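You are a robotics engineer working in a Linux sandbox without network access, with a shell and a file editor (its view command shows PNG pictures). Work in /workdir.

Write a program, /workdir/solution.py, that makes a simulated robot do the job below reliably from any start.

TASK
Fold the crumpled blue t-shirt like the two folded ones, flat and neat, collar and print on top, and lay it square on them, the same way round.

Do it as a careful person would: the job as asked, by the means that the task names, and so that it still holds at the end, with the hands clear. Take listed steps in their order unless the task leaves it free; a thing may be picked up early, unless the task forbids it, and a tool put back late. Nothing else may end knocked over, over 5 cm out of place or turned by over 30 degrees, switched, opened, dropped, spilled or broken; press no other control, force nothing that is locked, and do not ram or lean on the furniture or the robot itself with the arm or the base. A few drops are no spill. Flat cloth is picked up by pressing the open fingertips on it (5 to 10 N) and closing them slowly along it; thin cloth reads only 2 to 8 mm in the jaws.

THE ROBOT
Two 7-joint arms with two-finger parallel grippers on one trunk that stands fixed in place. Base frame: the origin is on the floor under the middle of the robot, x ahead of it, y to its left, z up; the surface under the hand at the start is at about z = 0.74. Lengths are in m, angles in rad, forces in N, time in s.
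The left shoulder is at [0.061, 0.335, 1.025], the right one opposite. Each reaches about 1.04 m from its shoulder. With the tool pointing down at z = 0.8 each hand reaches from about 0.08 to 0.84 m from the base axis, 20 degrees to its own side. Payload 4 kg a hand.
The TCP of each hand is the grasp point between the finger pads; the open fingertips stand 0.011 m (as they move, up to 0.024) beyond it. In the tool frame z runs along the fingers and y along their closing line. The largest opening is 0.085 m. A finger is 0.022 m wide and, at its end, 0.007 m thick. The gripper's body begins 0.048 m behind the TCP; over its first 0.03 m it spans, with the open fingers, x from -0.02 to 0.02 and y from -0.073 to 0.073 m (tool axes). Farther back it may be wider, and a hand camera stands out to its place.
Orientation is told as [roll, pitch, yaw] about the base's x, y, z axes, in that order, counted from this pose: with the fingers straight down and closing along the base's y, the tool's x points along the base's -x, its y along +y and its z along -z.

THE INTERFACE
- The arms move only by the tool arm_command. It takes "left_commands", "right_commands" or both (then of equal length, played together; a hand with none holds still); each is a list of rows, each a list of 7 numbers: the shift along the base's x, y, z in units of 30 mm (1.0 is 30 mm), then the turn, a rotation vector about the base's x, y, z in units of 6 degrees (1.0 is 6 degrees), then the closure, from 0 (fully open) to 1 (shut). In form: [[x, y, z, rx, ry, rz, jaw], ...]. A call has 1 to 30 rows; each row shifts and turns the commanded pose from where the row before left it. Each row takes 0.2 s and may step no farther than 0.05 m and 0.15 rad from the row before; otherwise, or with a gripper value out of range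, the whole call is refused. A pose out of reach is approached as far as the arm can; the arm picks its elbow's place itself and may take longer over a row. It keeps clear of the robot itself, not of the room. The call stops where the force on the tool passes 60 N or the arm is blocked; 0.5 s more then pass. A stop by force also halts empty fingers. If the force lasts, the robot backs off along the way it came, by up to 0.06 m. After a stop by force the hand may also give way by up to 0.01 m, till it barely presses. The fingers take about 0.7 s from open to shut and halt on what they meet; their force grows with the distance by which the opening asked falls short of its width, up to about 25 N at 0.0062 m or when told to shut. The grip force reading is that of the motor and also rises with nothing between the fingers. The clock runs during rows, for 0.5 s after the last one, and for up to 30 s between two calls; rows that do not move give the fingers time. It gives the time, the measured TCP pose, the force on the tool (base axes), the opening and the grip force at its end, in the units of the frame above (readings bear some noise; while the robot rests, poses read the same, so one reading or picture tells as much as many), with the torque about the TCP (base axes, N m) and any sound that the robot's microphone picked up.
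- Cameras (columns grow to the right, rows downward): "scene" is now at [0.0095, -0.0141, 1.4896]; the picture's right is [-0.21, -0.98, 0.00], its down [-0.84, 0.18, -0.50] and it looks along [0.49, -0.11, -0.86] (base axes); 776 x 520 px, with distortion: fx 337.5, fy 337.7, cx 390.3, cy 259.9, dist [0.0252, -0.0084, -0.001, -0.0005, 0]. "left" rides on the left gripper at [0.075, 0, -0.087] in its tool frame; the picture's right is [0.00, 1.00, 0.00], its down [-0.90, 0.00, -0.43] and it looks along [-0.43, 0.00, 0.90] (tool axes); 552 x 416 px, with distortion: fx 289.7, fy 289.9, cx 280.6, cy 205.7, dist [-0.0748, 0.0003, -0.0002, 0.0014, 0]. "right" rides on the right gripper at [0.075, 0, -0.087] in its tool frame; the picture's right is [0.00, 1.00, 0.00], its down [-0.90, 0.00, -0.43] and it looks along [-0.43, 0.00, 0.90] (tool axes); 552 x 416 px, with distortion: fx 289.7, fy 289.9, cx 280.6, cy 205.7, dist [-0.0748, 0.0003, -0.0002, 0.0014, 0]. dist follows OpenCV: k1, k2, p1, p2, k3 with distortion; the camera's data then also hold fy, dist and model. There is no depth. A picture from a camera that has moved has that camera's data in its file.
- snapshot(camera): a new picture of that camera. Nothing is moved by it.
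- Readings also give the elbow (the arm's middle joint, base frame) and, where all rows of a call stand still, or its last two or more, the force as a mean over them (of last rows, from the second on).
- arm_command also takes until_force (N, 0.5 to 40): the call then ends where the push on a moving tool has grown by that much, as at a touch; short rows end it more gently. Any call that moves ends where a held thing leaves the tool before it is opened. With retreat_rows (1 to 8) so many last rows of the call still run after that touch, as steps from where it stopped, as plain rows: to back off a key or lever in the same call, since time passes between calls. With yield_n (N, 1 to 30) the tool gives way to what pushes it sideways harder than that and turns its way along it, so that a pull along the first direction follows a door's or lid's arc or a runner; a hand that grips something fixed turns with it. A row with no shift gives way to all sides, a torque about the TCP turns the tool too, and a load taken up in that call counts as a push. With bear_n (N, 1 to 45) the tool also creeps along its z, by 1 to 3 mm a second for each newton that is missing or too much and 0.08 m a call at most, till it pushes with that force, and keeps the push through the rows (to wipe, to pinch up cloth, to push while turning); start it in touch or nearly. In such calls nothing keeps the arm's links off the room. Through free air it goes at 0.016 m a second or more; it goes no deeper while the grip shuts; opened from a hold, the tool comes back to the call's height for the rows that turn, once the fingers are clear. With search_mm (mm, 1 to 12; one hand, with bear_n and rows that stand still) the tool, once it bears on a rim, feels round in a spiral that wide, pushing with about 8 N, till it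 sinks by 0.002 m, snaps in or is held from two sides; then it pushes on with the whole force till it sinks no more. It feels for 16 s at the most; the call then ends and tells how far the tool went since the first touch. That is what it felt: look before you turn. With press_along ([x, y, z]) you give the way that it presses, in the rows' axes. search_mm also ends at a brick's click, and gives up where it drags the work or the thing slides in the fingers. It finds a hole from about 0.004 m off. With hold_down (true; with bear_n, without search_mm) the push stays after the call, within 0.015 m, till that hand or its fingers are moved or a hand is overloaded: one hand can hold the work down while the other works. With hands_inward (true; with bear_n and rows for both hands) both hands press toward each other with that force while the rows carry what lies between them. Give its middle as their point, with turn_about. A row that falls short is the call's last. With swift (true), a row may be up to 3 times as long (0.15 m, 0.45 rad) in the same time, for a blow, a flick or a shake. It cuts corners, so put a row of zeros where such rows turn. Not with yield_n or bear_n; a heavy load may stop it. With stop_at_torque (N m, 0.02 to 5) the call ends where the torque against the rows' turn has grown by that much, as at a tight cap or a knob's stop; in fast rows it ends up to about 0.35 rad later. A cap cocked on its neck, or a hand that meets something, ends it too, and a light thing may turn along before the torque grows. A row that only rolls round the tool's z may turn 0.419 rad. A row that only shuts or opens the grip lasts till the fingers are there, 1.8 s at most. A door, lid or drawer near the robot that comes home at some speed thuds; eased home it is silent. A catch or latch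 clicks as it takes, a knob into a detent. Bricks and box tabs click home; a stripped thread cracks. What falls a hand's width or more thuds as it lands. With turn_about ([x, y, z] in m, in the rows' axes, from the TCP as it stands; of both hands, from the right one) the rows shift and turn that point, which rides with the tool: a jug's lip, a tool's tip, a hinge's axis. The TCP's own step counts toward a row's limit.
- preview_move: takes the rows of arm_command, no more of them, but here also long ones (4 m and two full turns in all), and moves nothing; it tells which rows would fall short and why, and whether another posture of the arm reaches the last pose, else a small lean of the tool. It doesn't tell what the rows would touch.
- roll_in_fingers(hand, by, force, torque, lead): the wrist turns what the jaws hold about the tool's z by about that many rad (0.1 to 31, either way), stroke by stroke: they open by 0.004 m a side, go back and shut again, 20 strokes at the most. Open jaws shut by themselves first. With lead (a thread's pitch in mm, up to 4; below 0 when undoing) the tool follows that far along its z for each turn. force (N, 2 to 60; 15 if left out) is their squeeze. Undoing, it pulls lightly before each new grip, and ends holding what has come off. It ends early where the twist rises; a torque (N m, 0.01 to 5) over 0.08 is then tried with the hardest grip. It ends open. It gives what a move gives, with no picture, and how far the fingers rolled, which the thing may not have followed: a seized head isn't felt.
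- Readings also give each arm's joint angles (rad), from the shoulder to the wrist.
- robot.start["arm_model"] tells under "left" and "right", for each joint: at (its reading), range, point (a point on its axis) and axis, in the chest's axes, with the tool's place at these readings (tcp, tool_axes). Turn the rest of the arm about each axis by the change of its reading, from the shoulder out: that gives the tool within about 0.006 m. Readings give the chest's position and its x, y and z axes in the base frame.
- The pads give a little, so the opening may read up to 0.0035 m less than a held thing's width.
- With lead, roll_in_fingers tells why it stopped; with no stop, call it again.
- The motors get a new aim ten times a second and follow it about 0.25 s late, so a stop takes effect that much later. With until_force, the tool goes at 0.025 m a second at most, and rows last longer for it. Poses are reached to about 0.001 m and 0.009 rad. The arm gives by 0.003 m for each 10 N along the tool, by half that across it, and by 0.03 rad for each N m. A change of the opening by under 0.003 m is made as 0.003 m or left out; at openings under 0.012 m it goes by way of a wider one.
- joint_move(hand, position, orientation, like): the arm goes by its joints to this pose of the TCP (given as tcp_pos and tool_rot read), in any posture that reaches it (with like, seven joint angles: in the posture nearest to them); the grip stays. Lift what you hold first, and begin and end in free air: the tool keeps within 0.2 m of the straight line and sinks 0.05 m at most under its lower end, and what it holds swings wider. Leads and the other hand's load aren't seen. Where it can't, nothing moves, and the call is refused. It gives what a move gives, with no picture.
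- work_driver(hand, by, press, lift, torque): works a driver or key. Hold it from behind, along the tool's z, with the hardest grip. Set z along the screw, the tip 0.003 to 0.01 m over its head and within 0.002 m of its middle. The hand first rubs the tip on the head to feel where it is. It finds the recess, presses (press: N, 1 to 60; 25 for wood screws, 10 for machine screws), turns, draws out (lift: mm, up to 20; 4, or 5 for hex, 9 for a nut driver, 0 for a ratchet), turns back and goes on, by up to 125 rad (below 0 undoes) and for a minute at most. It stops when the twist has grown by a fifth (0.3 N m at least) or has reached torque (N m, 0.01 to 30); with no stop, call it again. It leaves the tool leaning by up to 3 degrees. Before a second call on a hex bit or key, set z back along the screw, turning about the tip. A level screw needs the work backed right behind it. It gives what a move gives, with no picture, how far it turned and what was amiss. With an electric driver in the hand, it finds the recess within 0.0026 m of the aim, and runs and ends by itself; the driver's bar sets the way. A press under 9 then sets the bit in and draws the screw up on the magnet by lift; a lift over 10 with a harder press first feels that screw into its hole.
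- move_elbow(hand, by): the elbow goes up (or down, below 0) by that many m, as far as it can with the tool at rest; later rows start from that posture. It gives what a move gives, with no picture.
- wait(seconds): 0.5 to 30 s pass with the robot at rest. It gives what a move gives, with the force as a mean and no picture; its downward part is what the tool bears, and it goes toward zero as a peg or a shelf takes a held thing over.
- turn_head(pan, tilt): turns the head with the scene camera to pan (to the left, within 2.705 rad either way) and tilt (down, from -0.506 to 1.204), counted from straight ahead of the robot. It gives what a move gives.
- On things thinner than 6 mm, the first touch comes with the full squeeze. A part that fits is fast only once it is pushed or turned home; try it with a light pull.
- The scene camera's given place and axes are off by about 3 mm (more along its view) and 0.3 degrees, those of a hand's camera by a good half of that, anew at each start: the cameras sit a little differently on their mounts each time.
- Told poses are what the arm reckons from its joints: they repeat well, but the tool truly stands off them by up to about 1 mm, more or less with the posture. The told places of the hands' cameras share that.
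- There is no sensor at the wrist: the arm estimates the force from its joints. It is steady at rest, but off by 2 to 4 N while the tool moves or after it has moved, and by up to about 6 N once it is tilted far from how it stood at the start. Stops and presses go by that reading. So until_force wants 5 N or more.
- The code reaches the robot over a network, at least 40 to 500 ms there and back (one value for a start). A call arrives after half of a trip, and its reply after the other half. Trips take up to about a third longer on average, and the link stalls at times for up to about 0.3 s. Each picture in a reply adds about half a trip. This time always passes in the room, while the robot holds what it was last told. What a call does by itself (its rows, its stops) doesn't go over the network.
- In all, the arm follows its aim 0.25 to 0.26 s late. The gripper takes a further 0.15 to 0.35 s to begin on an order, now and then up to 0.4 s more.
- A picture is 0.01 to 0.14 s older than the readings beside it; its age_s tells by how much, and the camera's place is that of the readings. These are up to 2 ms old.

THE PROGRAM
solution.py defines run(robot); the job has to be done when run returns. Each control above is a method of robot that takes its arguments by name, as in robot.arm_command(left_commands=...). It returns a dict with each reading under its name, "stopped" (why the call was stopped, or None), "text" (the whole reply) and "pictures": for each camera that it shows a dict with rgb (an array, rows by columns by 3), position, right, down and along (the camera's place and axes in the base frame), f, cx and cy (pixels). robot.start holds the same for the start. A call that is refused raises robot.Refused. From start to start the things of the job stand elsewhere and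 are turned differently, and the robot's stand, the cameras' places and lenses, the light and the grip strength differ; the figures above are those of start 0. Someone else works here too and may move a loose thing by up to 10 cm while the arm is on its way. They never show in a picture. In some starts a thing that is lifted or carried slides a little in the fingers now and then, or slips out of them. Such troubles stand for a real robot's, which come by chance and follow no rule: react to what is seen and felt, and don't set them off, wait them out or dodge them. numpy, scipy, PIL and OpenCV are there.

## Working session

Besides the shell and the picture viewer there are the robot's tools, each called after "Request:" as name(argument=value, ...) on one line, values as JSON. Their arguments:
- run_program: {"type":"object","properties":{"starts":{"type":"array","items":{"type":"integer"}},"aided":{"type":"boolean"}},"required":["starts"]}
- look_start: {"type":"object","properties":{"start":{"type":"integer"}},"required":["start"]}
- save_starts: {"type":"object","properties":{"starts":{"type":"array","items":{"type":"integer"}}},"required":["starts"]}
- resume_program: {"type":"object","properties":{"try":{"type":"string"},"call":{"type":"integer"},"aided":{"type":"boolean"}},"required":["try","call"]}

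Start 0 reads:
time_s: 0.0
left_tcp_pos: [0.4497, 0.0962, 1.0338]
left_tool_rot: [0.0, 0.0, 0.0]
left_wrist_force: [0.0, 0.0, 0.0]
left_moment: [0.0, 0.0, 0.0]
left_opening: 0.085
left_grasp_force: 0.0
left_joint angles: [0.187, 0.415, -0.532, 1.435, 0.211, 1.349, 2.414]
left_elbow: [0.2249, 0.3049, 1.4112]
right_tcp_pos: [0.4816, -0.2511, 1.0443]
right_tool_rot: [0.002, 0.002, 0.0]
right_wrist_force: [0.0, 0.0, 0.0]
right_moment: [0.0, 0.0, 0.0]
right_opening: 0.085
right_grasp_force: 0.1
right_joint angles: [-0.559, 0.583, -1.264, 1.48, 0.553, 1.48, 2.436]
right_elbow: [0.2471, -0.459, 1.3789]
chest position: [-0.0003, 0.0001, 1.0248]
chest axes: [[1.0, -0.0002, 0.0], [0.0002, 1.0, 0.0], [0.0, 0.0, 1.0]]
head pan, tilt: [-0.211, 1.042]
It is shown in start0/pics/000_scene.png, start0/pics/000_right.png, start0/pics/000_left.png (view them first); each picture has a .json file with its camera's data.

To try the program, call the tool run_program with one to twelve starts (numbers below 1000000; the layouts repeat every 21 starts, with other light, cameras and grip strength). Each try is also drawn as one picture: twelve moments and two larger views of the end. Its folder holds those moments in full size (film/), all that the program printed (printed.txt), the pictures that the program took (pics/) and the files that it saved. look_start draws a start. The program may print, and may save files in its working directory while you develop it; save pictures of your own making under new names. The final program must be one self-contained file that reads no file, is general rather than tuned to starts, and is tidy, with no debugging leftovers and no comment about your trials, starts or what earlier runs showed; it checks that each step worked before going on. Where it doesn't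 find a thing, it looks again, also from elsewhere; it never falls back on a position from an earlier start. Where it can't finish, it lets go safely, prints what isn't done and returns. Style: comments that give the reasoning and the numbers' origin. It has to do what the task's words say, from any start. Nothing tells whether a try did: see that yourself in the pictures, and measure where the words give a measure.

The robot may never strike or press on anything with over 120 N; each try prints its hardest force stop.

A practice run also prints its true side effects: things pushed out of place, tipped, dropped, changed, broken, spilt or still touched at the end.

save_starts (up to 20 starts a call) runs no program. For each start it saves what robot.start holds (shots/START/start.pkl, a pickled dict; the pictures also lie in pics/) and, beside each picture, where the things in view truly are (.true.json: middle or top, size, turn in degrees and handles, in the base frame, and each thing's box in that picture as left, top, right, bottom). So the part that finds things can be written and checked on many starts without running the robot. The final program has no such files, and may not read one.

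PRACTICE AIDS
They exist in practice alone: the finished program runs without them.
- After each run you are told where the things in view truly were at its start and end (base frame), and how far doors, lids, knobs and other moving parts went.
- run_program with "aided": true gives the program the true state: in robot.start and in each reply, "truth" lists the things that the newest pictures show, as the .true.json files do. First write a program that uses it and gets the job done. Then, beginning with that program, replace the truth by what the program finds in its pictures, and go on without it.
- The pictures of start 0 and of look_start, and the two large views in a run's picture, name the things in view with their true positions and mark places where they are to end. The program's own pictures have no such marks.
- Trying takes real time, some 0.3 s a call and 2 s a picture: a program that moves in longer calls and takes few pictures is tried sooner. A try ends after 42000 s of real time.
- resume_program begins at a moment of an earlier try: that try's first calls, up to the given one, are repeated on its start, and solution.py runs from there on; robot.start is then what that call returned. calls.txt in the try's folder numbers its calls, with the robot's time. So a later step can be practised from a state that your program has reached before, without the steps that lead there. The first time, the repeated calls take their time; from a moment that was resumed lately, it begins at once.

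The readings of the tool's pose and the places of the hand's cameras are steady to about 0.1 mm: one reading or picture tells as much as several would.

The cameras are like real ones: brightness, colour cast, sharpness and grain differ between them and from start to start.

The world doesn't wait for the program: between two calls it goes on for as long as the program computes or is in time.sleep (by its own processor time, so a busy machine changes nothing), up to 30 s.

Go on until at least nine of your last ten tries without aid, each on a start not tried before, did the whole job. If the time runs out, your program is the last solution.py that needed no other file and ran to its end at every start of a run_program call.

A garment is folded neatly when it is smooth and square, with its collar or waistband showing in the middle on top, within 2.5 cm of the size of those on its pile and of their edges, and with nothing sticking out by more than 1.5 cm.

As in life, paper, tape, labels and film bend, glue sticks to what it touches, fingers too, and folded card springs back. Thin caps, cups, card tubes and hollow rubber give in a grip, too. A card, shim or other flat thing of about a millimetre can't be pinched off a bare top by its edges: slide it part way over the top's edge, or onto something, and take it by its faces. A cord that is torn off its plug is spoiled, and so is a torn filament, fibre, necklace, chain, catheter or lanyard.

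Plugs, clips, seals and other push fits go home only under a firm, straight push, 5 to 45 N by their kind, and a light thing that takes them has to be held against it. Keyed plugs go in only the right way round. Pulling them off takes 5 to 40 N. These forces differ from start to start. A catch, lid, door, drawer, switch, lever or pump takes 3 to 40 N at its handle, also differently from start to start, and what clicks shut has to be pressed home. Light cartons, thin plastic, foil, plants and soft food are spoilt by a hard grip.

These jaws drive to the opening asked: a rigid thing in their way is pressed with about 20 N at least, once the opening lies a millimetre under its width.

```bash
cd /workdir; ls -laR . | head -50; cat start0/pics/*.json; nproc; free -g; python3 -c "import sys, numpy, scipy, cv2; print(sys.version, numpy.__version__, scipy.__version__, cv2.__version__)"; pip list 2>/dev/null
```

```text
.:
total 16
drwxr-xr-x  4 agent agent 4096 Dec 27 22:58 .
drwxr-xr-x 22 root  root  4096 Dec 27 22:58 ..
drwxr-xr-x  2 agent agent 4096 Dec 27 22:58 pics
drwxr-xr-x  3 agent agent 4096 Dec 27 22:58 start0

./pics:
total 8
drwxr-xr-x 2 agent agent 4096 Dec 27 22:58 .
drwxr-xr-x 4 agent agent 4096 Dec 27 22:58 ..

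./start0:
total 12
drwxr-xr-x 3 agent agent 4096 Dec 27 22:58 .
drwxr-xr-x 4 agent agent 4096 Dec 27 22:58 ..
drwxr-xr-x 2 agent agent 4096 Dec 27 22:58 pics

./start0/pics:
total 1284
drwxr-xr-x 2 agent agent   4096 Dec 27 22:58 .
drwxr-xr-x 3 agent agent   4096 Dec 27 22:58 ..
-rw-r--r-- 1 agent agent    273 Jan  1  1970 000_left.json
-rw-r--r-- 1 agent agent 344712 Jan  1  1970 000_left.png
-rw-r--r-- 1 agent agent    274 Jan  1  1970 000_right.json
-rw-r--r-- 1 agent agent 330559 Jan  1  1970 000_right.png
-rw-r--r-- 1 agent agent    278 Jan  1  1970 000_scene.json
-rw-r--r-- 1 agent agent 611811 Jan  1  1970 000_scene.png
{"position": [0.3746, 0.0963, 1.1214], "right": [0.0003, 1.0, 0.0013], "down": [0.9018, -0.0008, 0.4321], "along": [0.4321, 0.001, -0.9018], "f": 289.7, "cx": 280.6, "cy": 205.7, "fy": 289.9, "dist": [-0.0748, 0.0003, -0.0002, 0.0014, 0], "model": "radial", "age_s": 0.043}{"position": [0.406, -0.2515, 1.1323], "right": [0.0004, 1.0, 0.0022], "down": [0.9029, -0.0014, 0.4298], "along": [0.4298, 0.0018, -0.9029], "f": 289.7, "cx": 280.6, "cy": 205.7, "fy": 289.9, "dist": [-0.0748, 0.0003, -0.0002, 0.0014, 0], "model": "radial", "age_s": 0.019}{"position": [0.0095, -0.0141, 1.4896], "right": [-0.2102, -0.9777, 0.0], "down": [-0.8444, 0.1815, -0.504], "along": [0.4928, -0.1059, -0.8637], "f": 337.5, "cx": 390.3, "cy": 259.9, "fy": 337.7, "dist": [0.0252, -0.0084, -0.001, -0.0005, 0], "model": "radial", "age_s": 0.043}2
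               total        used        free      shared  buff/cache   available
Mem:               3           0           3           0           0           3
Swap:              0           0           0
3.13.15 (main, Aug  5 2026, 12:25:43) [GCC 15.3.0] 2.3.5 1.16.1 4.12.0
```

View /workdir/start0/pics/000_scene.png

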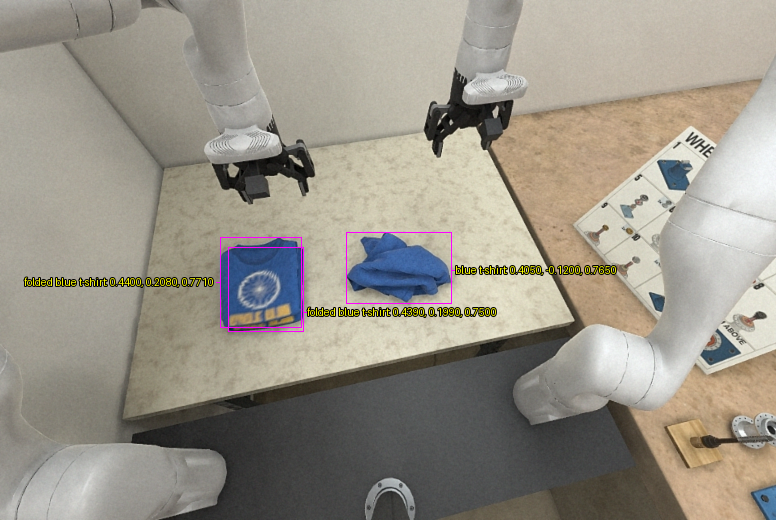

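View /workdir/start0/pics/000_right.png

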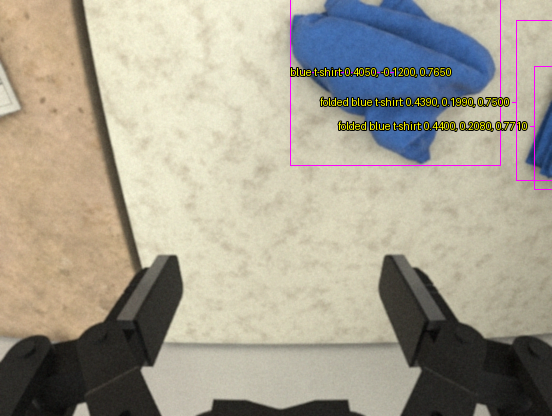

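View /workdir/start0/pics/000_left.png

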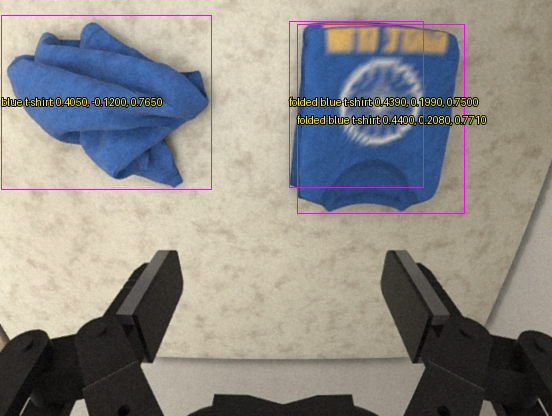

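Request:
save_starts(starts=[0,1,2,3,4,5,6,7,8,9,10,11,12,13,14,15,16,17,18,19])

```text
shots/0: start.pkl, pics/000_scene.true.json, pics/000_right.true.json, pics/000_left.true.json
shots/1: start.pkl, pics/000_scene.true.json, pics/000_right.true.json, pics/000_left.true.json
shots/2: start.pkl, pics/000_scene.true.json, pics/000_right.true.json, pics/000_left.true.json
shots/3: start.pkl, pics/000_scene.true.json, pics/000_right.true.json, pics/000_left.true.json
shots/4: start.pkl, pics/000_scene.true.json, pics/000_right.true.json, pics/000_left.true.json
shots/5: start.pkl, pics/000_scene.true.json, pics/000_right.true.json, pics/000_left.true.json
shots/6: start.pkl, pics/000_scene.true.json, pics/000_right.true.json, pics/000_left.true.json
shots/7: start.pkl, pics/000_scene.true.json, pics/000_right.true.json, pics/000_left.true.json
shots/8: start.pkl, pics/000_scene.true.json, pics/000_right.true.json, pics/000_left.true.json
shots/9: start.pkl, pics/000_scene.true.json, pics/000_right.true.json, pics/000_left.true.json
shots/10: start.pkl, pics/000_scene.true.json, pics/000_right.true.json, pics/000_left.true.json
shots/11: start.pkl, pics/000_scene.true.json, pics/000_right.true.json, pics/000_left.true.json
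shots/12: start.pkl, pics/000_scene.true.json, pics/000_right.true.json, pics/000_left.true.json
shots/13: start.pkl, pics/000_scene.true.json, pics/000_right.true.json, pics/000_left.true.json
shots/14: start.pkl, pics/000_scene.true.json, pics/000_right.true.json, pics/000_left.true.json
shots/15: start.pkl, pics/000_scene.true.json, pics/000_right.true.json, pics/000_left.true.json
shots/16: start.pkl, pics/000_scene.true.json, pics/000_right.true.json, pics/000_left.true.json
shots/17: start.pkl, pics/000_scene.true.json, pics/000_right.true.json, pics/000_left.true.json
shots/18: start.pkl, pics/000_scene.true.json, pics/000_right.true.json, pics/000_left.true.json
shots/19: start.pkl, pics/000_scene.true.json, pics/000_right.true.json, pics/000_left.true.json
```

```bash
cd /workdir; ls shots/0 shots/0/pics; cat shots/0/pics/000_scene.true.json; echo; python3 -c "
import pickle, json
s=pickle.load(open('shots/0/start.pkl','rb'))
for k,v in s.items():
    if k=='pictures':
        for c,p in v.items(): print(c,{a:(b if a!='rgb' else b.shape) for a,b in p.items()})
    else: print(k,':',v)
for i in range(20):
    t=json.load(open(f'shots/{i}/pics/000_scene.true.json'))
    print(i,json.dumps(t))
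"
```

```text
shots/0:
pics
start.pkl

shots/0/pics:
000_left.json
000_left.png
000_left.true.json
000_right.json
000_right.png
000_right.true.json
000_scene.json
000_scene.png
000_scene.true.json
{"time_s": 0.0, "things": [{"name": "blue t-shirt", "centre": [0.405, -0.12, 0.765], "corners": [[0.524, -0.055, 0.745], [0.408, 0.009, 0.761], [0.322, -0.183, 0.751], [0.385, -0.237, 0.758]], "top_z": 0.813, "own_corners": [[0.338, -0.109, 0.742], [0.399, -0.144, 0.767], [0.397, -0.037, 0.741], [0.37, -0.192, 0.741]], "lies_open": 0.21, "neck": [0.487, -0.061, 0.741], "box": [346, 232, 451, 303]}, {"name": "folded blue t-shirt", "centre": [0.44, 0.208, 0.771], "size": [0.189, 0.229, 0.021], "yaw": -90.0, "tilt": 0, "foot_top_z": [0.761, 0.782], "box": [220, 237, 301, 327]}, {"name": "folded blue t-shirt", "centre": [0.439, 0.199, 0.75], "size": [0.189, 0.229, 0.021], "yaw": -92.0, "tilt": 0, "foot_top_z": [0.738, 0.762], "box": [228, 247, 303, 331]}]}
stopped : None
text : time_s: 0.0
left_tcp_pos: [0.4497, 0.0962, 1.0338]
left_tool_rot: [0.0, 0.0, 0.0]
left_wrist_force: [0.0, 0.0, 0.0]
left_moment: [0.0, 0.0, 0.0]
left_opening: 0.085
left_grasp_force: 0.0
left_joint angles: [0.187, 0.415, -0.532, 1.435, 0.211, 1.349, 2.414]
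left_elbow: [0.2249, 0.3049, 1.4112]
right_tcp_pos: [0.4816, -0.2511, 1.0443]
right_tool_rot: [0.002, 0.002, 0.0]
right_wrist_force: [0.0, 0.0, 0.0]
right_moment: [0.0, 0.0, 0.0]
right_opening: 0.085
right_grasp_force: 0.1
right_joint angles: [-0.559, 0.583, -1.264, 1.48, 0.553, 1.48, 2.436]
right_elbow: [0.2471, -0.459, 1.3789]
chest position: [-0.0003, 0.0001, 1.0248]
chest axes: [[1.0, -0.0002, 0.0], [0.0002, 1.0, 0.0], [0.0, 0.0, 1.0]]
head pan, tilt: [-0.211, 1.042]
time_s : 0.0
left_tcp_pos : [0.4497, 0.0962, 1.0338]
left_tool_rot : [0.0, 0.0, 0.0]
left_wrist_force : [0.0, 0.0, 0.0]
left_moment : [0.0, 0.0, 0.0]
left_opening : 0.085
left_grasp_force : 0.0
left_joint angles : [0.187, 0.415, -0.532, 1.435, 0.211, 1.349, 2.414]
left_elbow : [0.2249, 0.3049, 1.4112]
right_tcp_pos : [0.4816, -0.2511, 1.0443]
right_tool_rot : [0.002, 0.002, 0.0]
right_wrist_force : [0.0, 0.0, 0.0]
right_moment : [0.0, 0.0, 0.0]
right_opening : 0.085
right_grasp_force : 0.1
right_joint angles : [-0.559, 0.583, -1.264, 1.48, 0.553, 1.48, 2.436]
right_elbow : [0.2471, -0.459, 1.3789]
chest position : [-0.0003, 0.0001, 1.0248]
chest axes : [[1.0, -0.0002, 0.0], [0.0002, 1.0, 0.0], [0.0, 0.0, 1.0]]
head pan, tilt : [-0.211, 1.042]
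scene {'position': array([ 0.0095, -0.0141,  1.4896]), 'right': array([-0.2102, -0.9777,  0.    ]), 'down': array([-0.8444,  0.1815, -0.504 ]), 'along': array([ 0.4928, -0.1059, -0.8637]), 'f': 337.5, 'cx': 390.3, 'cy': 259.9, 'fy': 337.7, 'dist': array([ 0.0252, -0.0084, -0.001 , -0.0005,  0.    ]), 'model': 'radial', 'age_s': 0.043, 'rgb': (520, 776, 3)}
right {'position': array([ 0.406 , -0.2515,  1.1323]), 'right': array([4.0e-04, 1.0e+00, 2.2e-03]), 'down': array([ 0.9029, -0.0014,  0.4298]), 'along': array([ 0.4298,  0.0018, -0.9029]), 'f': 289.7, 'cx': 280.6, 'cy': 205.7, 'fy': 289.9, 'dist': array([-0.0748,  0.0003, -0.0002,  0.0014,  0.    ]), 'model': 'radial', 'age_s': 0.019, 'rgb': (416, 552, 3)}
left {'position': array([0.3746, 0.0963, 1.1214]), 'right': array([3.0e-04, 1.0e+00, 1.3e-03]), 'down': array([ 9.018e-01, -8.000e-04,  4.321e-01]), 'along': array([ 0.4321,  0.001 , -0.9018]), 'f': 289.7, 'cx': 280.6, 'cy': 205.7, 'fy': 289.9, 'dist': array([-0.0748,  0.0003, -0.0002,  0.0014,  0.    ]), 'model': 'radial', 'age_s': 0.043, 'rgb': (416, 552, 3)}
arm_model : {'left': {'at': [0.18658, 0.41452, -0.53163, 1.43501, 0.21084, 1.34844, 2.41431], 'range': [[-3.05433, 3.05433], [-2.19911, 2.19911], [-3.05433, 3.05433], [0.03491, 2.53073], [-3.05433, 3.05433], [-2.04204, 2.04204], [-3.05433, 3.05433]], 'point': [[0.06, 0.33, -0.1284], [0.061, 0.3353, 0.0], [0.1454, 0.3258, 0.1926], [0.2248, 0.3053, 0.3864], [0.3727, 0.1652, 0.3418], [0.4498, 0.0963, 0.3185], [0.4497, 0.0962, 0.1511]], 'axis': [[0.0, 0.0, -1.0], [0.1855, 0.9826, 0.0], [0.3958, -0.0747, 0.9153], [0.6159, 0.7609, -0.2042], [0.7285, -0.6487, -0.2202], [0.665, 0.7468, 0.0], [0.0002, -0.0003, -1.0]], 'slides': [False, False, False, False, False, False, False], 'tcp': [0.4497, 0.0961, 0.009], 'tool_axes':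 [[-1.0, 0.0002, -0.0002], [0.0002, 1.0, -0.0003], [0.0002, -0.0003, -1.0]]}, 'right': {'at': [-0.55938, 0.58364, -1.26344, 1.48056, 0.55362, 1.48074, 2.43718], 'range': [[-3.05433, 3.05433], [-2.19911, 2.19911], [-3.05433, 3.05433], [0.03491, 2.53073], [-3.05433, 3.05433], [-2.04204, 2.04204], [-3.05433, 3.05433]], 'point': [[0.06, -0.33, -0.1284], [0.0571, -0.3346, 0.0], [0.152, -0.4015, 0.1755], [0.247, -0.4587, 0.3544], [0.4019, -0.32, 0.3389], [0.4822, -0.2515, 0.3292], [0.4818, -0.2512, 0.1618]], 'axis': [[0.0, 0.0, 1.0], [0.5306, 0.8476, 0.0], [-0.4671, 0.2924, -0.8344], [-0.5136, 0.6785, 0.5253], [-0.7589, -0.6448, 0.0909], [-0.6474, 0.7622, 0.002], [0.0021, -0.0009, 1.0]], 'slides': [False, False, False, False, False, False, False], 'tcp': [0.4815, -0.2511, 0.0197], 'tool_axes': [[-1.0, 0.0002, 0.0021], [0.0002, 1.0, 0.0009], [-0.0021, 0.0009, -1.0]]}}
0 {"time_s": 0.0, "things": [{"name": "blue t-shirt", "centre": [0.405, -0.12, 0.765], "corners": [[0.524, -0.055, 0.745], [0.408, 0.009, 0.761], [0.322, -0.183, 0.751], [0.385, -0.237, 0.758]], "top_z": 0.813, "own_corners": [[0.338, -0.109, 0.742], [0.399, -0.144, 0.767], [0.397, -0.037, 0.741], [0.37, -0.192, 0.741]], "lies_open": 0.21, "neck": [0.487, -0.061, 0.741], "box": [346, 232, 451, 303]}, {"name": "folded blue t-shirt", "centre": [0.44, 0.208, 0.771], "size": [0.189, 0.229, 0.021], "yaw": -90.0, "tilt": 0, "foot_top_z": [0.761, 0.782], "box": [220, 237, 301, 327]}, {"name": "folded blue t-shirt", "centre": [0.439, 0.199, 0.75], "size": [0.189, 0.229, 0.021], "yaw": -92.0, "tilt": 0, "foot_top_z": [0.738, 0.762], "box": [228, 247, 303, 331]}]}
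1 {"time_s": 0.0, "things": [{"name": "blue t-shirt", "centre": [0.452, -0.089, 0.765], "corners": [[0.545, 0.011, 0.745], [0.415, 0.035, 0.761], [0.393, -0.175, 0.751], [0.471, -0.206, 0.758]], "top_z": 0.813, "own_corners": [[0.386, -0.1, 0.742], [0.454, -0.114, 0.767], [0.418, -0.012, 0.741], [0.442, -0.168, 0.741]], "lies_open": 0.21, "neck": [0.512, -0.007, 0.741], "box": [261, 248, 376, 329]}, {"name": "folded blue t-shirt", "centre": [0.529, 0.222, 0.771], "size": [0.189, 0.229, 0.021], "yaw": -100.0, "tilt": 0, "foot_top_z": [0.761, 0.782], "box": [111, 261, 208, 369]}, {"name": "folded blue t-shirt", "centre": [0.525, 0.21, 0.75], "size": [0.189, 0.229, 0.021], "yaw": -103.0, "tilt": 0, "foot_top_z": [0.738, 0.762], "box": [121, 271, 216, 373]}]}
2 {"time_s": 0.0, "things": [{"name": "blue t-shirt", "centre": [0.54, -0.086, 0.765], "corners": [[0.672, -0.051, 0.745], [0.538, 0.036, 0.744], [0.445, -0.138, 0.748], [0.493, -0.195, 0.758]], "top_z": 0.814, "own_corners": [[0.478, -0.059, 0.742], [0.529, -0.108, 0.767], [0.552, -0.003, 0.741], [0.489, -0.147, 0.741]], "lies_open": 0.2, "neck": [0.634, -0.048, 0.741], "box": [320, 236, 425, 308]}, {"name": "folded blue t-shirt", "centre": [0.528, 0.2, 0.771], "size": [0.189, 0.229, 0.021], "yaw": -93.0, "tilt": 0, "foot_top_z": [0.761, 0.782], "box": [204, 257, 292, 346]}, {"name": "folded blue t-shirt", "centre": [0.526, 0.188, 0.75], "size": [0.189, 0.229, 0.021], "yaw": -96.0, "tilt": 0, "foot_top_z": [0.738, 0.762], "box": [209, 268, 298, 351]}]}
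3 {"time_s": 0.0, "things": [{"name": "blue t-shirt", "centre": [0.5, -0.101, 0.765], "corners": [[0.546, -0.21, 0.758], [0.566, 0.018, 0.745], [0.434, 0.01, 0.761], [0.464, -0.199, 0.751]], "top_z": 0.813, "own_corners": [[0.438, -0.127, 0.742], [0.508, -0.124, 0.767], [0.449, -0.035, 0.741], [0.509, -0.18, 0.741]], "lies_open": 0.2, "neck": [0.538, -0.007, 0.741], "box": [324, 301, 415, 367]}, {"name": "folded blue t-shirt", "centre": [0.495, 0.255, 0.771], "size": [0.189, 0.229, 0.021], "yaw": -86.0, "tilt": 0, "foot_top_z": [0.761, 0.782], "box": [192, 320, 273, 413]}, {"name": "folded blue t-shirt", "centre": [0.497, 0.249, 0.75], "size": [0.189, 0.229, 0.021], "yaw": -88.0, "tilt": 0, "foot_top_z": [0.738, 0.762], "box": [198, 327, 276, 417]}]}
4 {"time_s": 0.0, "things": [{"name": "blue t-shirt", "centre": [0.563, -0.118, 0.765], "corners": [[0.657, -0.02, 0.745], [0.527, 0.007, 0.761], [0.503, -0.203, 0.751], [0.58, -0.235, 0.758]], "top_z": 0.813, "own_corners": [[0.497, -0.128, 0.742], [0.565, -0.143, 0.767], [0.53, -0.041, 0.741], [0.552, -0.197, 0.741]], "lies_open": 0.21, "neck": [0.624, -0.037, 0.741], "box": [353, 237, 439, 290]}, {"name": "folded blue t-shirt", "centre": [0.715, 0.195, 0.771], "size": [0.189, 0.229, 0.021], "yaw": -109.0, "tilt": 0, "foot_top_z": [0.761, 0.782], "box": [247, 210, 324, 268]}, {"name": "folded blue t-shirt", "centre": [0.71, 0.19, 0.75], "size": [0.189, 0.229, 0.021], "yaw": -112.0, "tilt": 0, "foot_top_z": [0.738, 0.762], "box": [250, 224, 327, 274]}]}
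5 {"time_s": 0.0, "things": [{"name": "blue t-shirt", "centre": [0.681, -0.101, 0.765], "corners": [[0.731, -0.209, 0.758], [0.743, 0.02, 0.745], [0.589, -0.022, 0.744], [0.657, -0.207, 0.748]], "top_z": 0.813, "own_corners": [[0.62, -0.13, 0.742], [0.69, -0.124, 0.767], [0.628, -0.037, 0.741], [0.693, -0.18, 0.741]], "lies_open": 0.2, "neck": [0.716, -0.006, 0.741], "box": [332, 230, 430, 294]}, {"name": "folded blue t-shirt", "centre": [0.685, 0.242, 0.771], "size": [0.189, 0.229, 0.021], "yaw": -82.0, "tilt": 0, "foot_top_z": [0.761, 0.782], "box": [203, 236, 284, 312]}, {"name": "folded blue t-shirt", "centre": [0.687, 0.239, 0.75], "size": [0.189, 0.229, 0.021], "yaw": -84.0, "tilt": 0, "foot_top_z": [0.738, 0.762], "box": [212, 244, 287, 319]}, {"name": "hub axle", "centre": [0.225, -0.58, 0.833], "size": [0.021, 0.021, 0.146], "yaw": 180.0, "tilt": 0, "foot_top_z": [0.76, 0.906], "box": [667, 366, 718, 404]}]}
6 {"time_s": 0.0, "things": [{"name": "blue t-shirt", "centre": [0.49, -0.108, 0.765], "corners": [[0.578, -0.004, 0.745], [0.447, 0.013, 0.761], [0.436, -0.197, 0.751], [0.515, -0.224, 0.758]], "top_z": 0.813, "own_corners": [[0.425, -0.123, 0.742], [0.494, -0.133, 0.767], [0.453, -0.034, 0.741], [0.484, -0.188, 0.741]], "lies_open": 0.21, "neck": [0.546, -0.023, 0.741], "box": [297, 207, 401, 277]}, {"name": "folded blue t-shirt", "centre": [0.516, 0.215, 0.771], "size": [0.189, 0.229, 0.021], "yaw": -114.0, "tilt": 0, "foot_top_z": [0.761, 0.782], "box": [155, 227, 259, 316]}, {"name": "folded blue t-shirt", "centre": [0.51, 0.213, 0.75], "size": [0.189, 0.229, 0.021], "yaw": -116.0, "tilt": 0, "foot_top_z": [0.738, 0.762], "box": [162, 243, 265, 323]}]}
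7 {"time_s": 0.0, "things": [{"name": "blue t-shirt", "centre": [0.517, -0.096, 0.765], "corners": [[0.642, -0.044, 0.745], [0.534, 0.032, 0.761], [0.427, -0.15, 0.751], [0.485, -0.21, 0.758]], "top_z": 0.813, "own_corners": [[0.452, -0.078, 0.742], [0.508, -0.119, 0.767], [0.518, -0.012, 0.741], [0.474, -0.164, 0.741]], "lies_open": 0.21, "neck": [0.605, -0.046, 0.741], "box": [339, 236, 431, 298]}, {"name": "folded blue t-shirt", "centre": [0.474, 0.246, 0.771], "size": [0.189, 0.229, 0.021], "yaw": -99.0, "tilt": 0, "foot_top_z": [0.761, 0.782], "box": [211, 264, 299, 342]}, {"name": "folded blue t-shirt", "centre": [0.471, 0.232, 0.75], "size": [0.189, 0.229, 0.021], "yaw": -102.0, "tilt": 0, "foot_top_z": [0.738, 0.762], "box": [215, 275, 303, 348]}]}
8 {"time_s": 0.0, "things": [{"name": "blue t-shirt", "centre": [0.517, -0.111, 0.765], "corners": [[0.646, -0.068, 0.745], [0.507, 0.01, 0.744], [0.424, -0.159, 0.751], [0.477, -0.223, 0.758]], "top_z": 0.813, "own_corners": [[0.453, -0.089, 0.742], [0.507, -0.134, 0.767], [0.523, -0.028, 0.741], [0.47, -0.176, 0.741]], "lies_open": 0.21, "neck": [0.608, -0.068, 0.741], "box": [382, 221, 476, 288]}, {"name": "folded blue t-shirt", "centre": [0.634, 0.236, 0.771], "size": [0.189, 0.229, 0.021], "yaw": -109.0, "tilt": 0, "foot_top_z": [0.761, 0.782], "box": [260, 190, 347, 259]}, {"name": "folded blue t-shirt", "centre": [0.628, 0.231, 0.75], "size": [0.189, 0.229, 0.021], "yaw": -112.0, "tilt": 0, "foot_top_z": [0.738, 0.762], "box": [262, 212, 349, 266]}]}
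9 {"time_s": 0.0, "things": [{"name": "blue t-shirt", "centre": [0.516, -0.107, 0.765], "corners": [[0.647, -0.07, 0.745], [0.512, 0.015, 0.744], [0.421, -0.15, 0.751], [0.471, -0.217, 0.758]], "top_z": 0.813, "own_corners": [[0.454, -0.081, 0.742], [0.505, -0.129, 0.767], [0.527, -0.024, 0.741], [0.466, -0.169, 0.741]], "lies_open": 0.21, "neck": [0.61, -0.068, 0.741], "box": [438, 268, 523, 342]}, {"name": "folded blue t-shirt", "centre": [0.442, 0.222, 0.771], "size": [0.189, 0.229, 0.021], "yaw": -75.0, "tilt": 0, "foot_top_z": [0.761, 0.782], "box": [328, 265, 395, 333]}, {"name": "folded blue t-shirt", "centre": [0.444, 0.22, 0.75], "size": [0.189, 0.229, 0.021], "yaw": -78.0, "tilt": 0, "foot_top_z": [0.738, 0.762], "box": [330, 277, 398, 339]}]}
10 {"time_s": 0.0, "things": [{"name": "blue t-shirt", "centre": [0.421, -0.102, 0.765], "corners": [[0.538, -0.034, 0.745], [0.386, 0.014, 0.744], [0.343, -0.178, 0.748], [0.405, -0.22, 0.758]], "top_z": 0.813, "own_corners": [[0.354, -0.093, 0.742], [0.416, -0.127, 0.767], [0.411, -0.019, 0.741], [0.388, -0.175, 0.741]], "lies_open": 0.21, "neck": [0.502, -0.041, 0.741], "box": [369, 227, 474, 300]}, {"name": "folded blue t-shirt", "centre": [0.514, 0.225, 0.771], "size": [0.189, 0.229, 0.021], "yaw": -59.0, "tilt": 0, "foot_top_z": [0.761, 0.782], "box": [241, 198, 338, 282]}, {"name": "folded blue t-shirt", "centre": [0.516, 0.214, 0.75], "size": [0.189, 0.229, 0.021], "yaw": -62.0, "tilt": 0, "foot_top_z": [0.738, 0.762], "box": [277, 203, 341, 287]}]}
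11 {"time_s": 0.0, "things": [{"name": "blue t-shirt", "centre": [0.453, -0.076, 0.765], "corners": [[0.572, -0.011, 0.745], [0.456, 0.053, 0.761], [0.37, -0.139, 0.751], [0.434, -0.193, 0.758]], "top_z": 0.813, "own_corners": [[0.386, -0.065, 0.742], [0.447, -0.1, 0.767], [0.445, 0.007, 0.741], [0.418, -0.148, 0.741]], "lies_open": 0.21, "neck": [0.535, -0.017, 0.741], "box": [294, 234, 399, 301]}, {"name": "folded blue t-shirt", "centre": [0.471, 0.179, 0.771], "size": [0.189, 0.229, 0.021], "yaw": -83.0, "tilt": 0, "foot_top_z": [0.761, 0.782], "box": [189, 249, 287, 347]}, {"name": "folded blue t-shirt", "centre": [0.473, 0.174, 0.75], "size": [0.189, 0.229, 0.021], "yaw": -86.0, "tilt": 0, "foot_top_z": [0.738, 0.762], "box": [215, 255, 291, 351]}]}
12 {"time_s": 0.0, "things": [{"name": "blue t-shirt", "centre": [0.504, -0.079, 0.765], "corners": [[0.591, 0.026, 0.745], [0.432, 0.018, 0.744], [0.458, -0.177, 0.748], [0.53, -0.195, 0.758]], "top_z": 0.813, "own_corners": [[0.439, -0.094, 0.742], [0.508, -0.104, 0.767], [0.466, -0.005, 0.741], [0.499, -0.159, 0.741]], "lies_open": 0.21, "neck": [0.559, 0.006, 0.741], "box": [366, 230, 452, 284]}, {"name": "folded blue t-shirt", "centre": [0.491, 0.255, 0.771], "size": [0.189, 0.229, 0.021], "yaw": -87.0, "tilt": 0, "foot_top_z": [0.761, 0.782], "box": [255, 232, 324, 301]}, {"name": "folded blue t-shirt", "centre": [0.492, 0.248, 0.75], "size": [0.189, 0.229, 0.021], "yaw": -89.0, "tilt": 0, "foot_top_z": [0.738, 0.762], "box": [260, 242, 328, 306]}]}
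13 {"time_s": 0.0, "things": [{"name": "blue t-shirt", "centre": [0.476, -0.107, 0.765], "corners": [[0.587, -0.029, 0.745], [0.431, 0.006, 0.744], [0.405, -0.189, 0.748], [0.47, -0.226, 0.758]], "top_z": 0.813, "own_corners": [[0.408, -0.104, 0.742], [0.473, -0.132, 0.767], [0.459, -0.025, 0.741], [0.449, -0.183, 0.741]], "lies_open": 0.2, "neck": [0.551, -0.039, 0.741], "box": [402, 174, 492, 237]}, {"name": "folded blue t-shirt", "centre": [0.569, 0.189, 0.771], "size": [0.189, 0.229, 0.021], "yaw": -69.0, "tilt": 0, "foot_top_z": [0.761, 0.782], "box": [314, 139, 386, 205]}, {"name": "folded blue t-shirt", "centre": [0.571, 0.183, 0.75], "size": [0.189, 0.229, 0.021], "yaw": -72.0, "tilt": 0, "foot_top_z": [0.738, 0.762], "box": [330, 148, 387, 210]}]}
14 {"time_s": 0.0, "things": [{"name": "blue t-shirt", "centre": [0.473, -0.11, 0.765], "corners": [[0.587, -0.037, 0.745], [0.433, 0.004, 0.744], [0.399, -0.19, 0.748], [0.461, -0.229, 0.758]], "top_z": 0.813, "own_corners": [[0.406, -0.104, 0.742], [0.469, -0.135, 0.767], [0.459, -0.028, 0.741], [0.443, -0.185, 0.741]], "lies_open": 0.2, "neck": [0.551, -0.046, 0.741], "box": [261, 249, 375, 322]}, {"name": "folded blue t-shirt", "centre": [0.589, 0.249, 0.771], "size": [0.189, 0.229, 0.021], "yaw": -98.0, "tilt": 0, "foot_top_z": [0.761, 0.782], "box": [83, 262, 181, 370]}, {"name": "folded blue t-shirt", "centre": [0.586, 0.235, 0.75], "size": [0.189, 0.229, 0.021], "yaw": -101.0, "tilt": 0, "foot_top_z": [0.738, 0.762], "box": [95, 271, 188, 374]}]}
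15 {"time_s": 0.0, "things": [{"name": "blue t-shirt", "centre": [0.398, -0.085, 0.765], "corners": [[0.515, -0.017, 0.745], [0.363, 0.031, 0.744], [0.32, -0.161, 0.748], [0.381, -0.203, 0.758]], "top_z": 0.813, "own_corners": [[0.331, -0.076, 0.742], [0.393, -0.11, 0.767], [0.388, -0.002, 0.741], [0.365, -0.158, 0.741]], "lies_open": 0.21, "neck": [0.479, -0.024, 0.741], "box": [315, 253, 428, 327]}, {"name": "folded blue t-shirt", "centre": [0.523, 0.208, 0.771], "size": [0.189, 0.229, 0.021], "yaw": -96.0, "tilt": 0, "foot_top_z": [0.761, 0.782], "box": [190, 233, 275, 321]}, {"name": "folded blue t-shirt", "centre": [0.521, 0.194, 0.75], "size": [0.189, 0.229, 0.021], "yaw": -99.0, "tilt": 0, "foot_top_z": [0.738, 0.762], "box": [196, 244, 282, 326]}]}
16 {"time_s": 0.0, "things": [{"name": "blue t-shirt", "centre": [0.611, -0.133, 0.765], "corners": [[0.643, -0.247, 0.758], [0.69, -0.023, 0.745], [0.532, -0.04, 0.744], [0.571, -0.234, 0.748]], "top_z": 0.813, "own_corners": [[0.546, -0.152, 0.742], [0.616, -0.157, 0.767], [0.568, -0.061, 0.741], [0.61, -0.213, 0.741]], "lies_open": 0.2, "neck": [0.66, -0.044, 0.741], "box": [354, 237, 437, 289]}, {"name": "folded blue t-shirt", "centre": [0.688, 0.196, 0.771], "size": [0.189, 0.229, 0.021], "yaw": -114.0, "tilt": 0, "foot_top_z": [0.761, 0.782], "box": [240, 229, 323, 287]}, {"name": "folded blue t-shirt", "centre": [0.681, 0.195, 0.75], "size": [0.189, 0.229, 0.021], "yaw": -117.0, "tilt": 0, "foot_top_z": [0.738, 0.762], "box": [243, 243, 326, 294]}]}
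17 {"time_s": 0.0, "things": [{"name": "blue t-shirt", "centre": [0.505, -0.126, 0.765], "corners": [[0.631, -0.076, 0.745], [0.488, -0.005, 0.744], [0.415, -0.178, 0.751], [0.471, -0.24, 0.758]], "top_z": 0.813, "own_corners": [[0.44, -0.107, 0.742], [0.496, -0.149, 0.767], [0.507, -0.042, 0.741], [0.461, -0.193, 0.741]], "lies_open": 0.21, "neck": [0.594, -0.077, 0.741], "box": [330, 233, 437, 305]}, {"name": "folded blue t-shirt", "centre": [0.524, 0.228, 0.771], "size": [0.189, 0.229, 0.021], "yaw": -67.0, "tilt": 0, "foot_top_z": [0.761, 0.782], "box": [176, 248, 286, 346]}, {"name": "folded blue t-shirt", "centre": [0.526, 0.22, 0.75], "size": [0.189, 0.229, 0.021], "yaw": -69.0, "tilt": 0, "foot_top_z": [0.738, 0.762], "box": [215, 253, 290, 350]}]}
18 {"time_s": 0.0, "things": [{"name": "blue t-shirt", "centre": [0.357, -0.097, 0.765], "corners": [[0.396, -0.21, 0.758], [0.431, 0.017, 0.745], [0.273, -0.009, 0.744], [0.323, -0.2, 0.748]], "top_z": 0.814, "own_corners": [[0.293, -0.12, 0.742], [0.363, -0.121, 0.767], [0.31, -0.028, 0.741], [0.361, -0.177, 0.741]], "lies_open": 0.21, "neck": [0.401, -0.006, 0.741], "box": [249, 209, 364, 307]}, {"name": "folded blue t-shirt", "centre": [0.398, 0.209, 0.771], "size": [0.189, 0.229, 0.021], "yaw": -64.0, "tilt": 0, "foot_top_z": [0.761, 0.782], "box": [93, 259, 235, 383]}, {"name": "folded blue t-shirt", "centre": [0.4, 0.198, 0.75], "size": [0.189, 0.229, 0.021], "yaw": -66.0, "tilt": 0, "foot_top_z": [0.738, 0.762], "box": [167, 261, 242, 383]}]}
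19 {"time_s": 0.0, "things": [{"name": "blue t-shirt", "centre": [0.585, -0.103, 0.765], "corners": [[0.62, -0.217, 0.758], [0.662, 0.009, 0.745], [0.53, 0.014, 0.761], [0.539, -0.197, 0.751]], "top_z": 0.813, "own_corners": [[0.52, -0.123, 0.742], [0.59, -0.127, 0.767], [0.54, -0.032, 0.741], [0.586, -0.183, 0.741]], "lies_open": 0.21, "neck": [0.632, -0.014, 0.741], "box": [286, 241, 380, 307]}, {"name": "folded blue t-shirt", "centre": [0.626, 0.205, 0.771], "size": [0.189, 0.229, 0.021], "yaw": -118.0, "tilt": 0, "foot_top_z": [0.761, 0.782], "box": [157, 256, 258, 334]}, {"name": "folded blue t-shirt", "centre": [0.619, 0.203, 0.75], "size": [0.189, 0.229, 0.021], "yaw": -121.0, "tilt": 0, "foot_top_z": [0.738, 0.762], "box": [162, 272, 263, 342]}]}
```

```bash
cd /workdir; mkdir -p dev; python3 -c "
import pickle, cv2, numpy as np
ims=[]
for i in range(20):
    s=pickle.load(open(f'shots/{i}/start.pkl','rb'))
    im=s['pictures']['scene']['rgb'][:,:,::-1].copy()
    cv2.putText(im,str(i),(10,40),0,1.2,(0,0,255),2)
    ims.append(cv2.resize(im,(480,322),interpolation=cv2.INTER_AREA))
    print(i,s['left_tcp_pos'],s['right_tcp_pos'],s['pictures']['scene']['position'],s['pictures']['scene']['rgb'].shape,s['pictures']['left']['rgb'].shape,s['pictures']['scene']['f'],s['pictures']['left']['f'])
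cv2.imwrite('dev/m.jpg',np.vstack([np.hstack(ims[r*4:r*4+4]) for r in range(5)]))
"
```

```text
0 [0.4497, 0.0962, 1.0338] [0.4816, -0.2511, 1.0443] [ 0.0095 -0.0141  1.4896] (520, 776, 3) (416, 552, 3) 337.5 289.7
1 [0.4448, 0.1174, 1.0373] [0.4998, -0.3796, 1.0211] [ 0.0069 -0.0316  1.4934] (520, 776, 3) (416, 552, 3) 385.0 289.7
2 [0.4496, 0.0953, 1.0812] [0.4794, -0.2557, 1.0116] [ 0.017  -0.0152  1.4986] (520, 776, 3) (416, 552, 3) 381.3 289.7
3 [0.4471, 0.1071, 1.0973] [0.4605, -0.2884, 1.089] [ 0.022  -0.0218  1.5082] (520, 776, 3) (416, 552, 3) 314.4 289.7
4 [0.4488, 0.0981, 1.0944] [0.4029, -0.2224, 1.0932] [ 0.0182 -0.0123  1.4976] (520, 776, 3) (416, 552, 3) 316.6 289.7
5 [0.5118, 0.183, 1.0216] [0.4662, -0.2806, 1.0291] [ 0.0213 -0.0123  1.5038] (520, 776, 3) (416, 552, 3) 392.0 289.7
6 [0.5185, 0.1608, 1.0327] [0.4594, -0.2903, 1.1044] [ 0.0055 -0.0244  1.489 ] (520, 776, 3) (416, 552, 3) 356.1 289.7
7 [0.4501, 0.0937, 1.0905] [0.4817, -0.2522, 1.0648] [ 0.0159 -0.0132  1.4966] (520, 776, 3) (416, 552, 3) 324.8 289.7
8 [0.4371, 0.1418, 1.077] [0.4546, -0.2971, 1.0508] [ 1.4500e-02 -1.1000e-03  1.4936e+00] (520, 776, 3) (416, 552, 3) 333.4 289.7
9 [0.5251, 0.1407, 1.029] [0.4634, -0.284, 1.0714] [0.0173 0.0211 1.501 ] (520, 776, 3) (416, 552, 3) 302.2 289.7
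10 [0.5219, 0.1523, 1.0374] [0.4103, -0.2076, 1.0952] [ 0.0108 -0.0038  1.4896] (520, 776, 3) (416, 552, 3) 343.9 289.7
11 [0.4436, 0.1208, 1.0819] [0.4605, -0.2885, 1.0942] [ 0.0091 -0.0241  1.4923] (520, 776, 3) (416, 552, 3) 348.7 289.7
12 [0.4492, 0.0979, 1.0977] [0.4752, -0.2638, 1.0058] [ 0.0144 -0.0032  1.4935] (520, 776, 3) (416, 552, 3) 303.3 289.7
13 [0.5175, 0.1675, 1.0373] [0.537, -0.325, 1.0038] [0.0015 0.0062 1.4814] (520, 776, 3) (416, 552, 3) 296.7 289.7
14 [0.448, 0.1007, 1.1058] [0.49, -0.2353, 1.0306] [ 0.0068 -0.0348  1.4949] (520, 776, 3) (416, 552, 3) 381.8 289.7
15 [0.515, 0.173, 1.015] [0.4526, -0.301, 1.0322] [ 0.0112 -0.0193  1.4929] (520, 776, 3) (416, 552, 3) 363.2 289.7
16 [0.4299, 0.1642, 1.0685] [0.4749, -0.2649, 1.0112] [ 0.019  -0.013   1.5006] (520, 776, 3) (416, 552, 3) 320.0 289.7
17 [0.4519, 0.0821, 1.0376] [0.455, -0.2974, 1.0631] [ 0.0146 -0.0177  1.4961] (520, 776, 3) (416, 552, 3) 370.9 289.7
18 [0.5321, 0.1111, 1.0042] [0.4722, -0.2697, 1.0099] [-0.0088 -0.0342  1.4818] (520, 776, 3) (416, 552, 3) 374.7 289.7
19 [0.5051, 0.2008, 1.0282] [0.4681, -0.2768, 1.098] [ 0.0135 -0.0291  1.4996] (520, 776, 3) (416, 552, 3) 342.8 289.7
```

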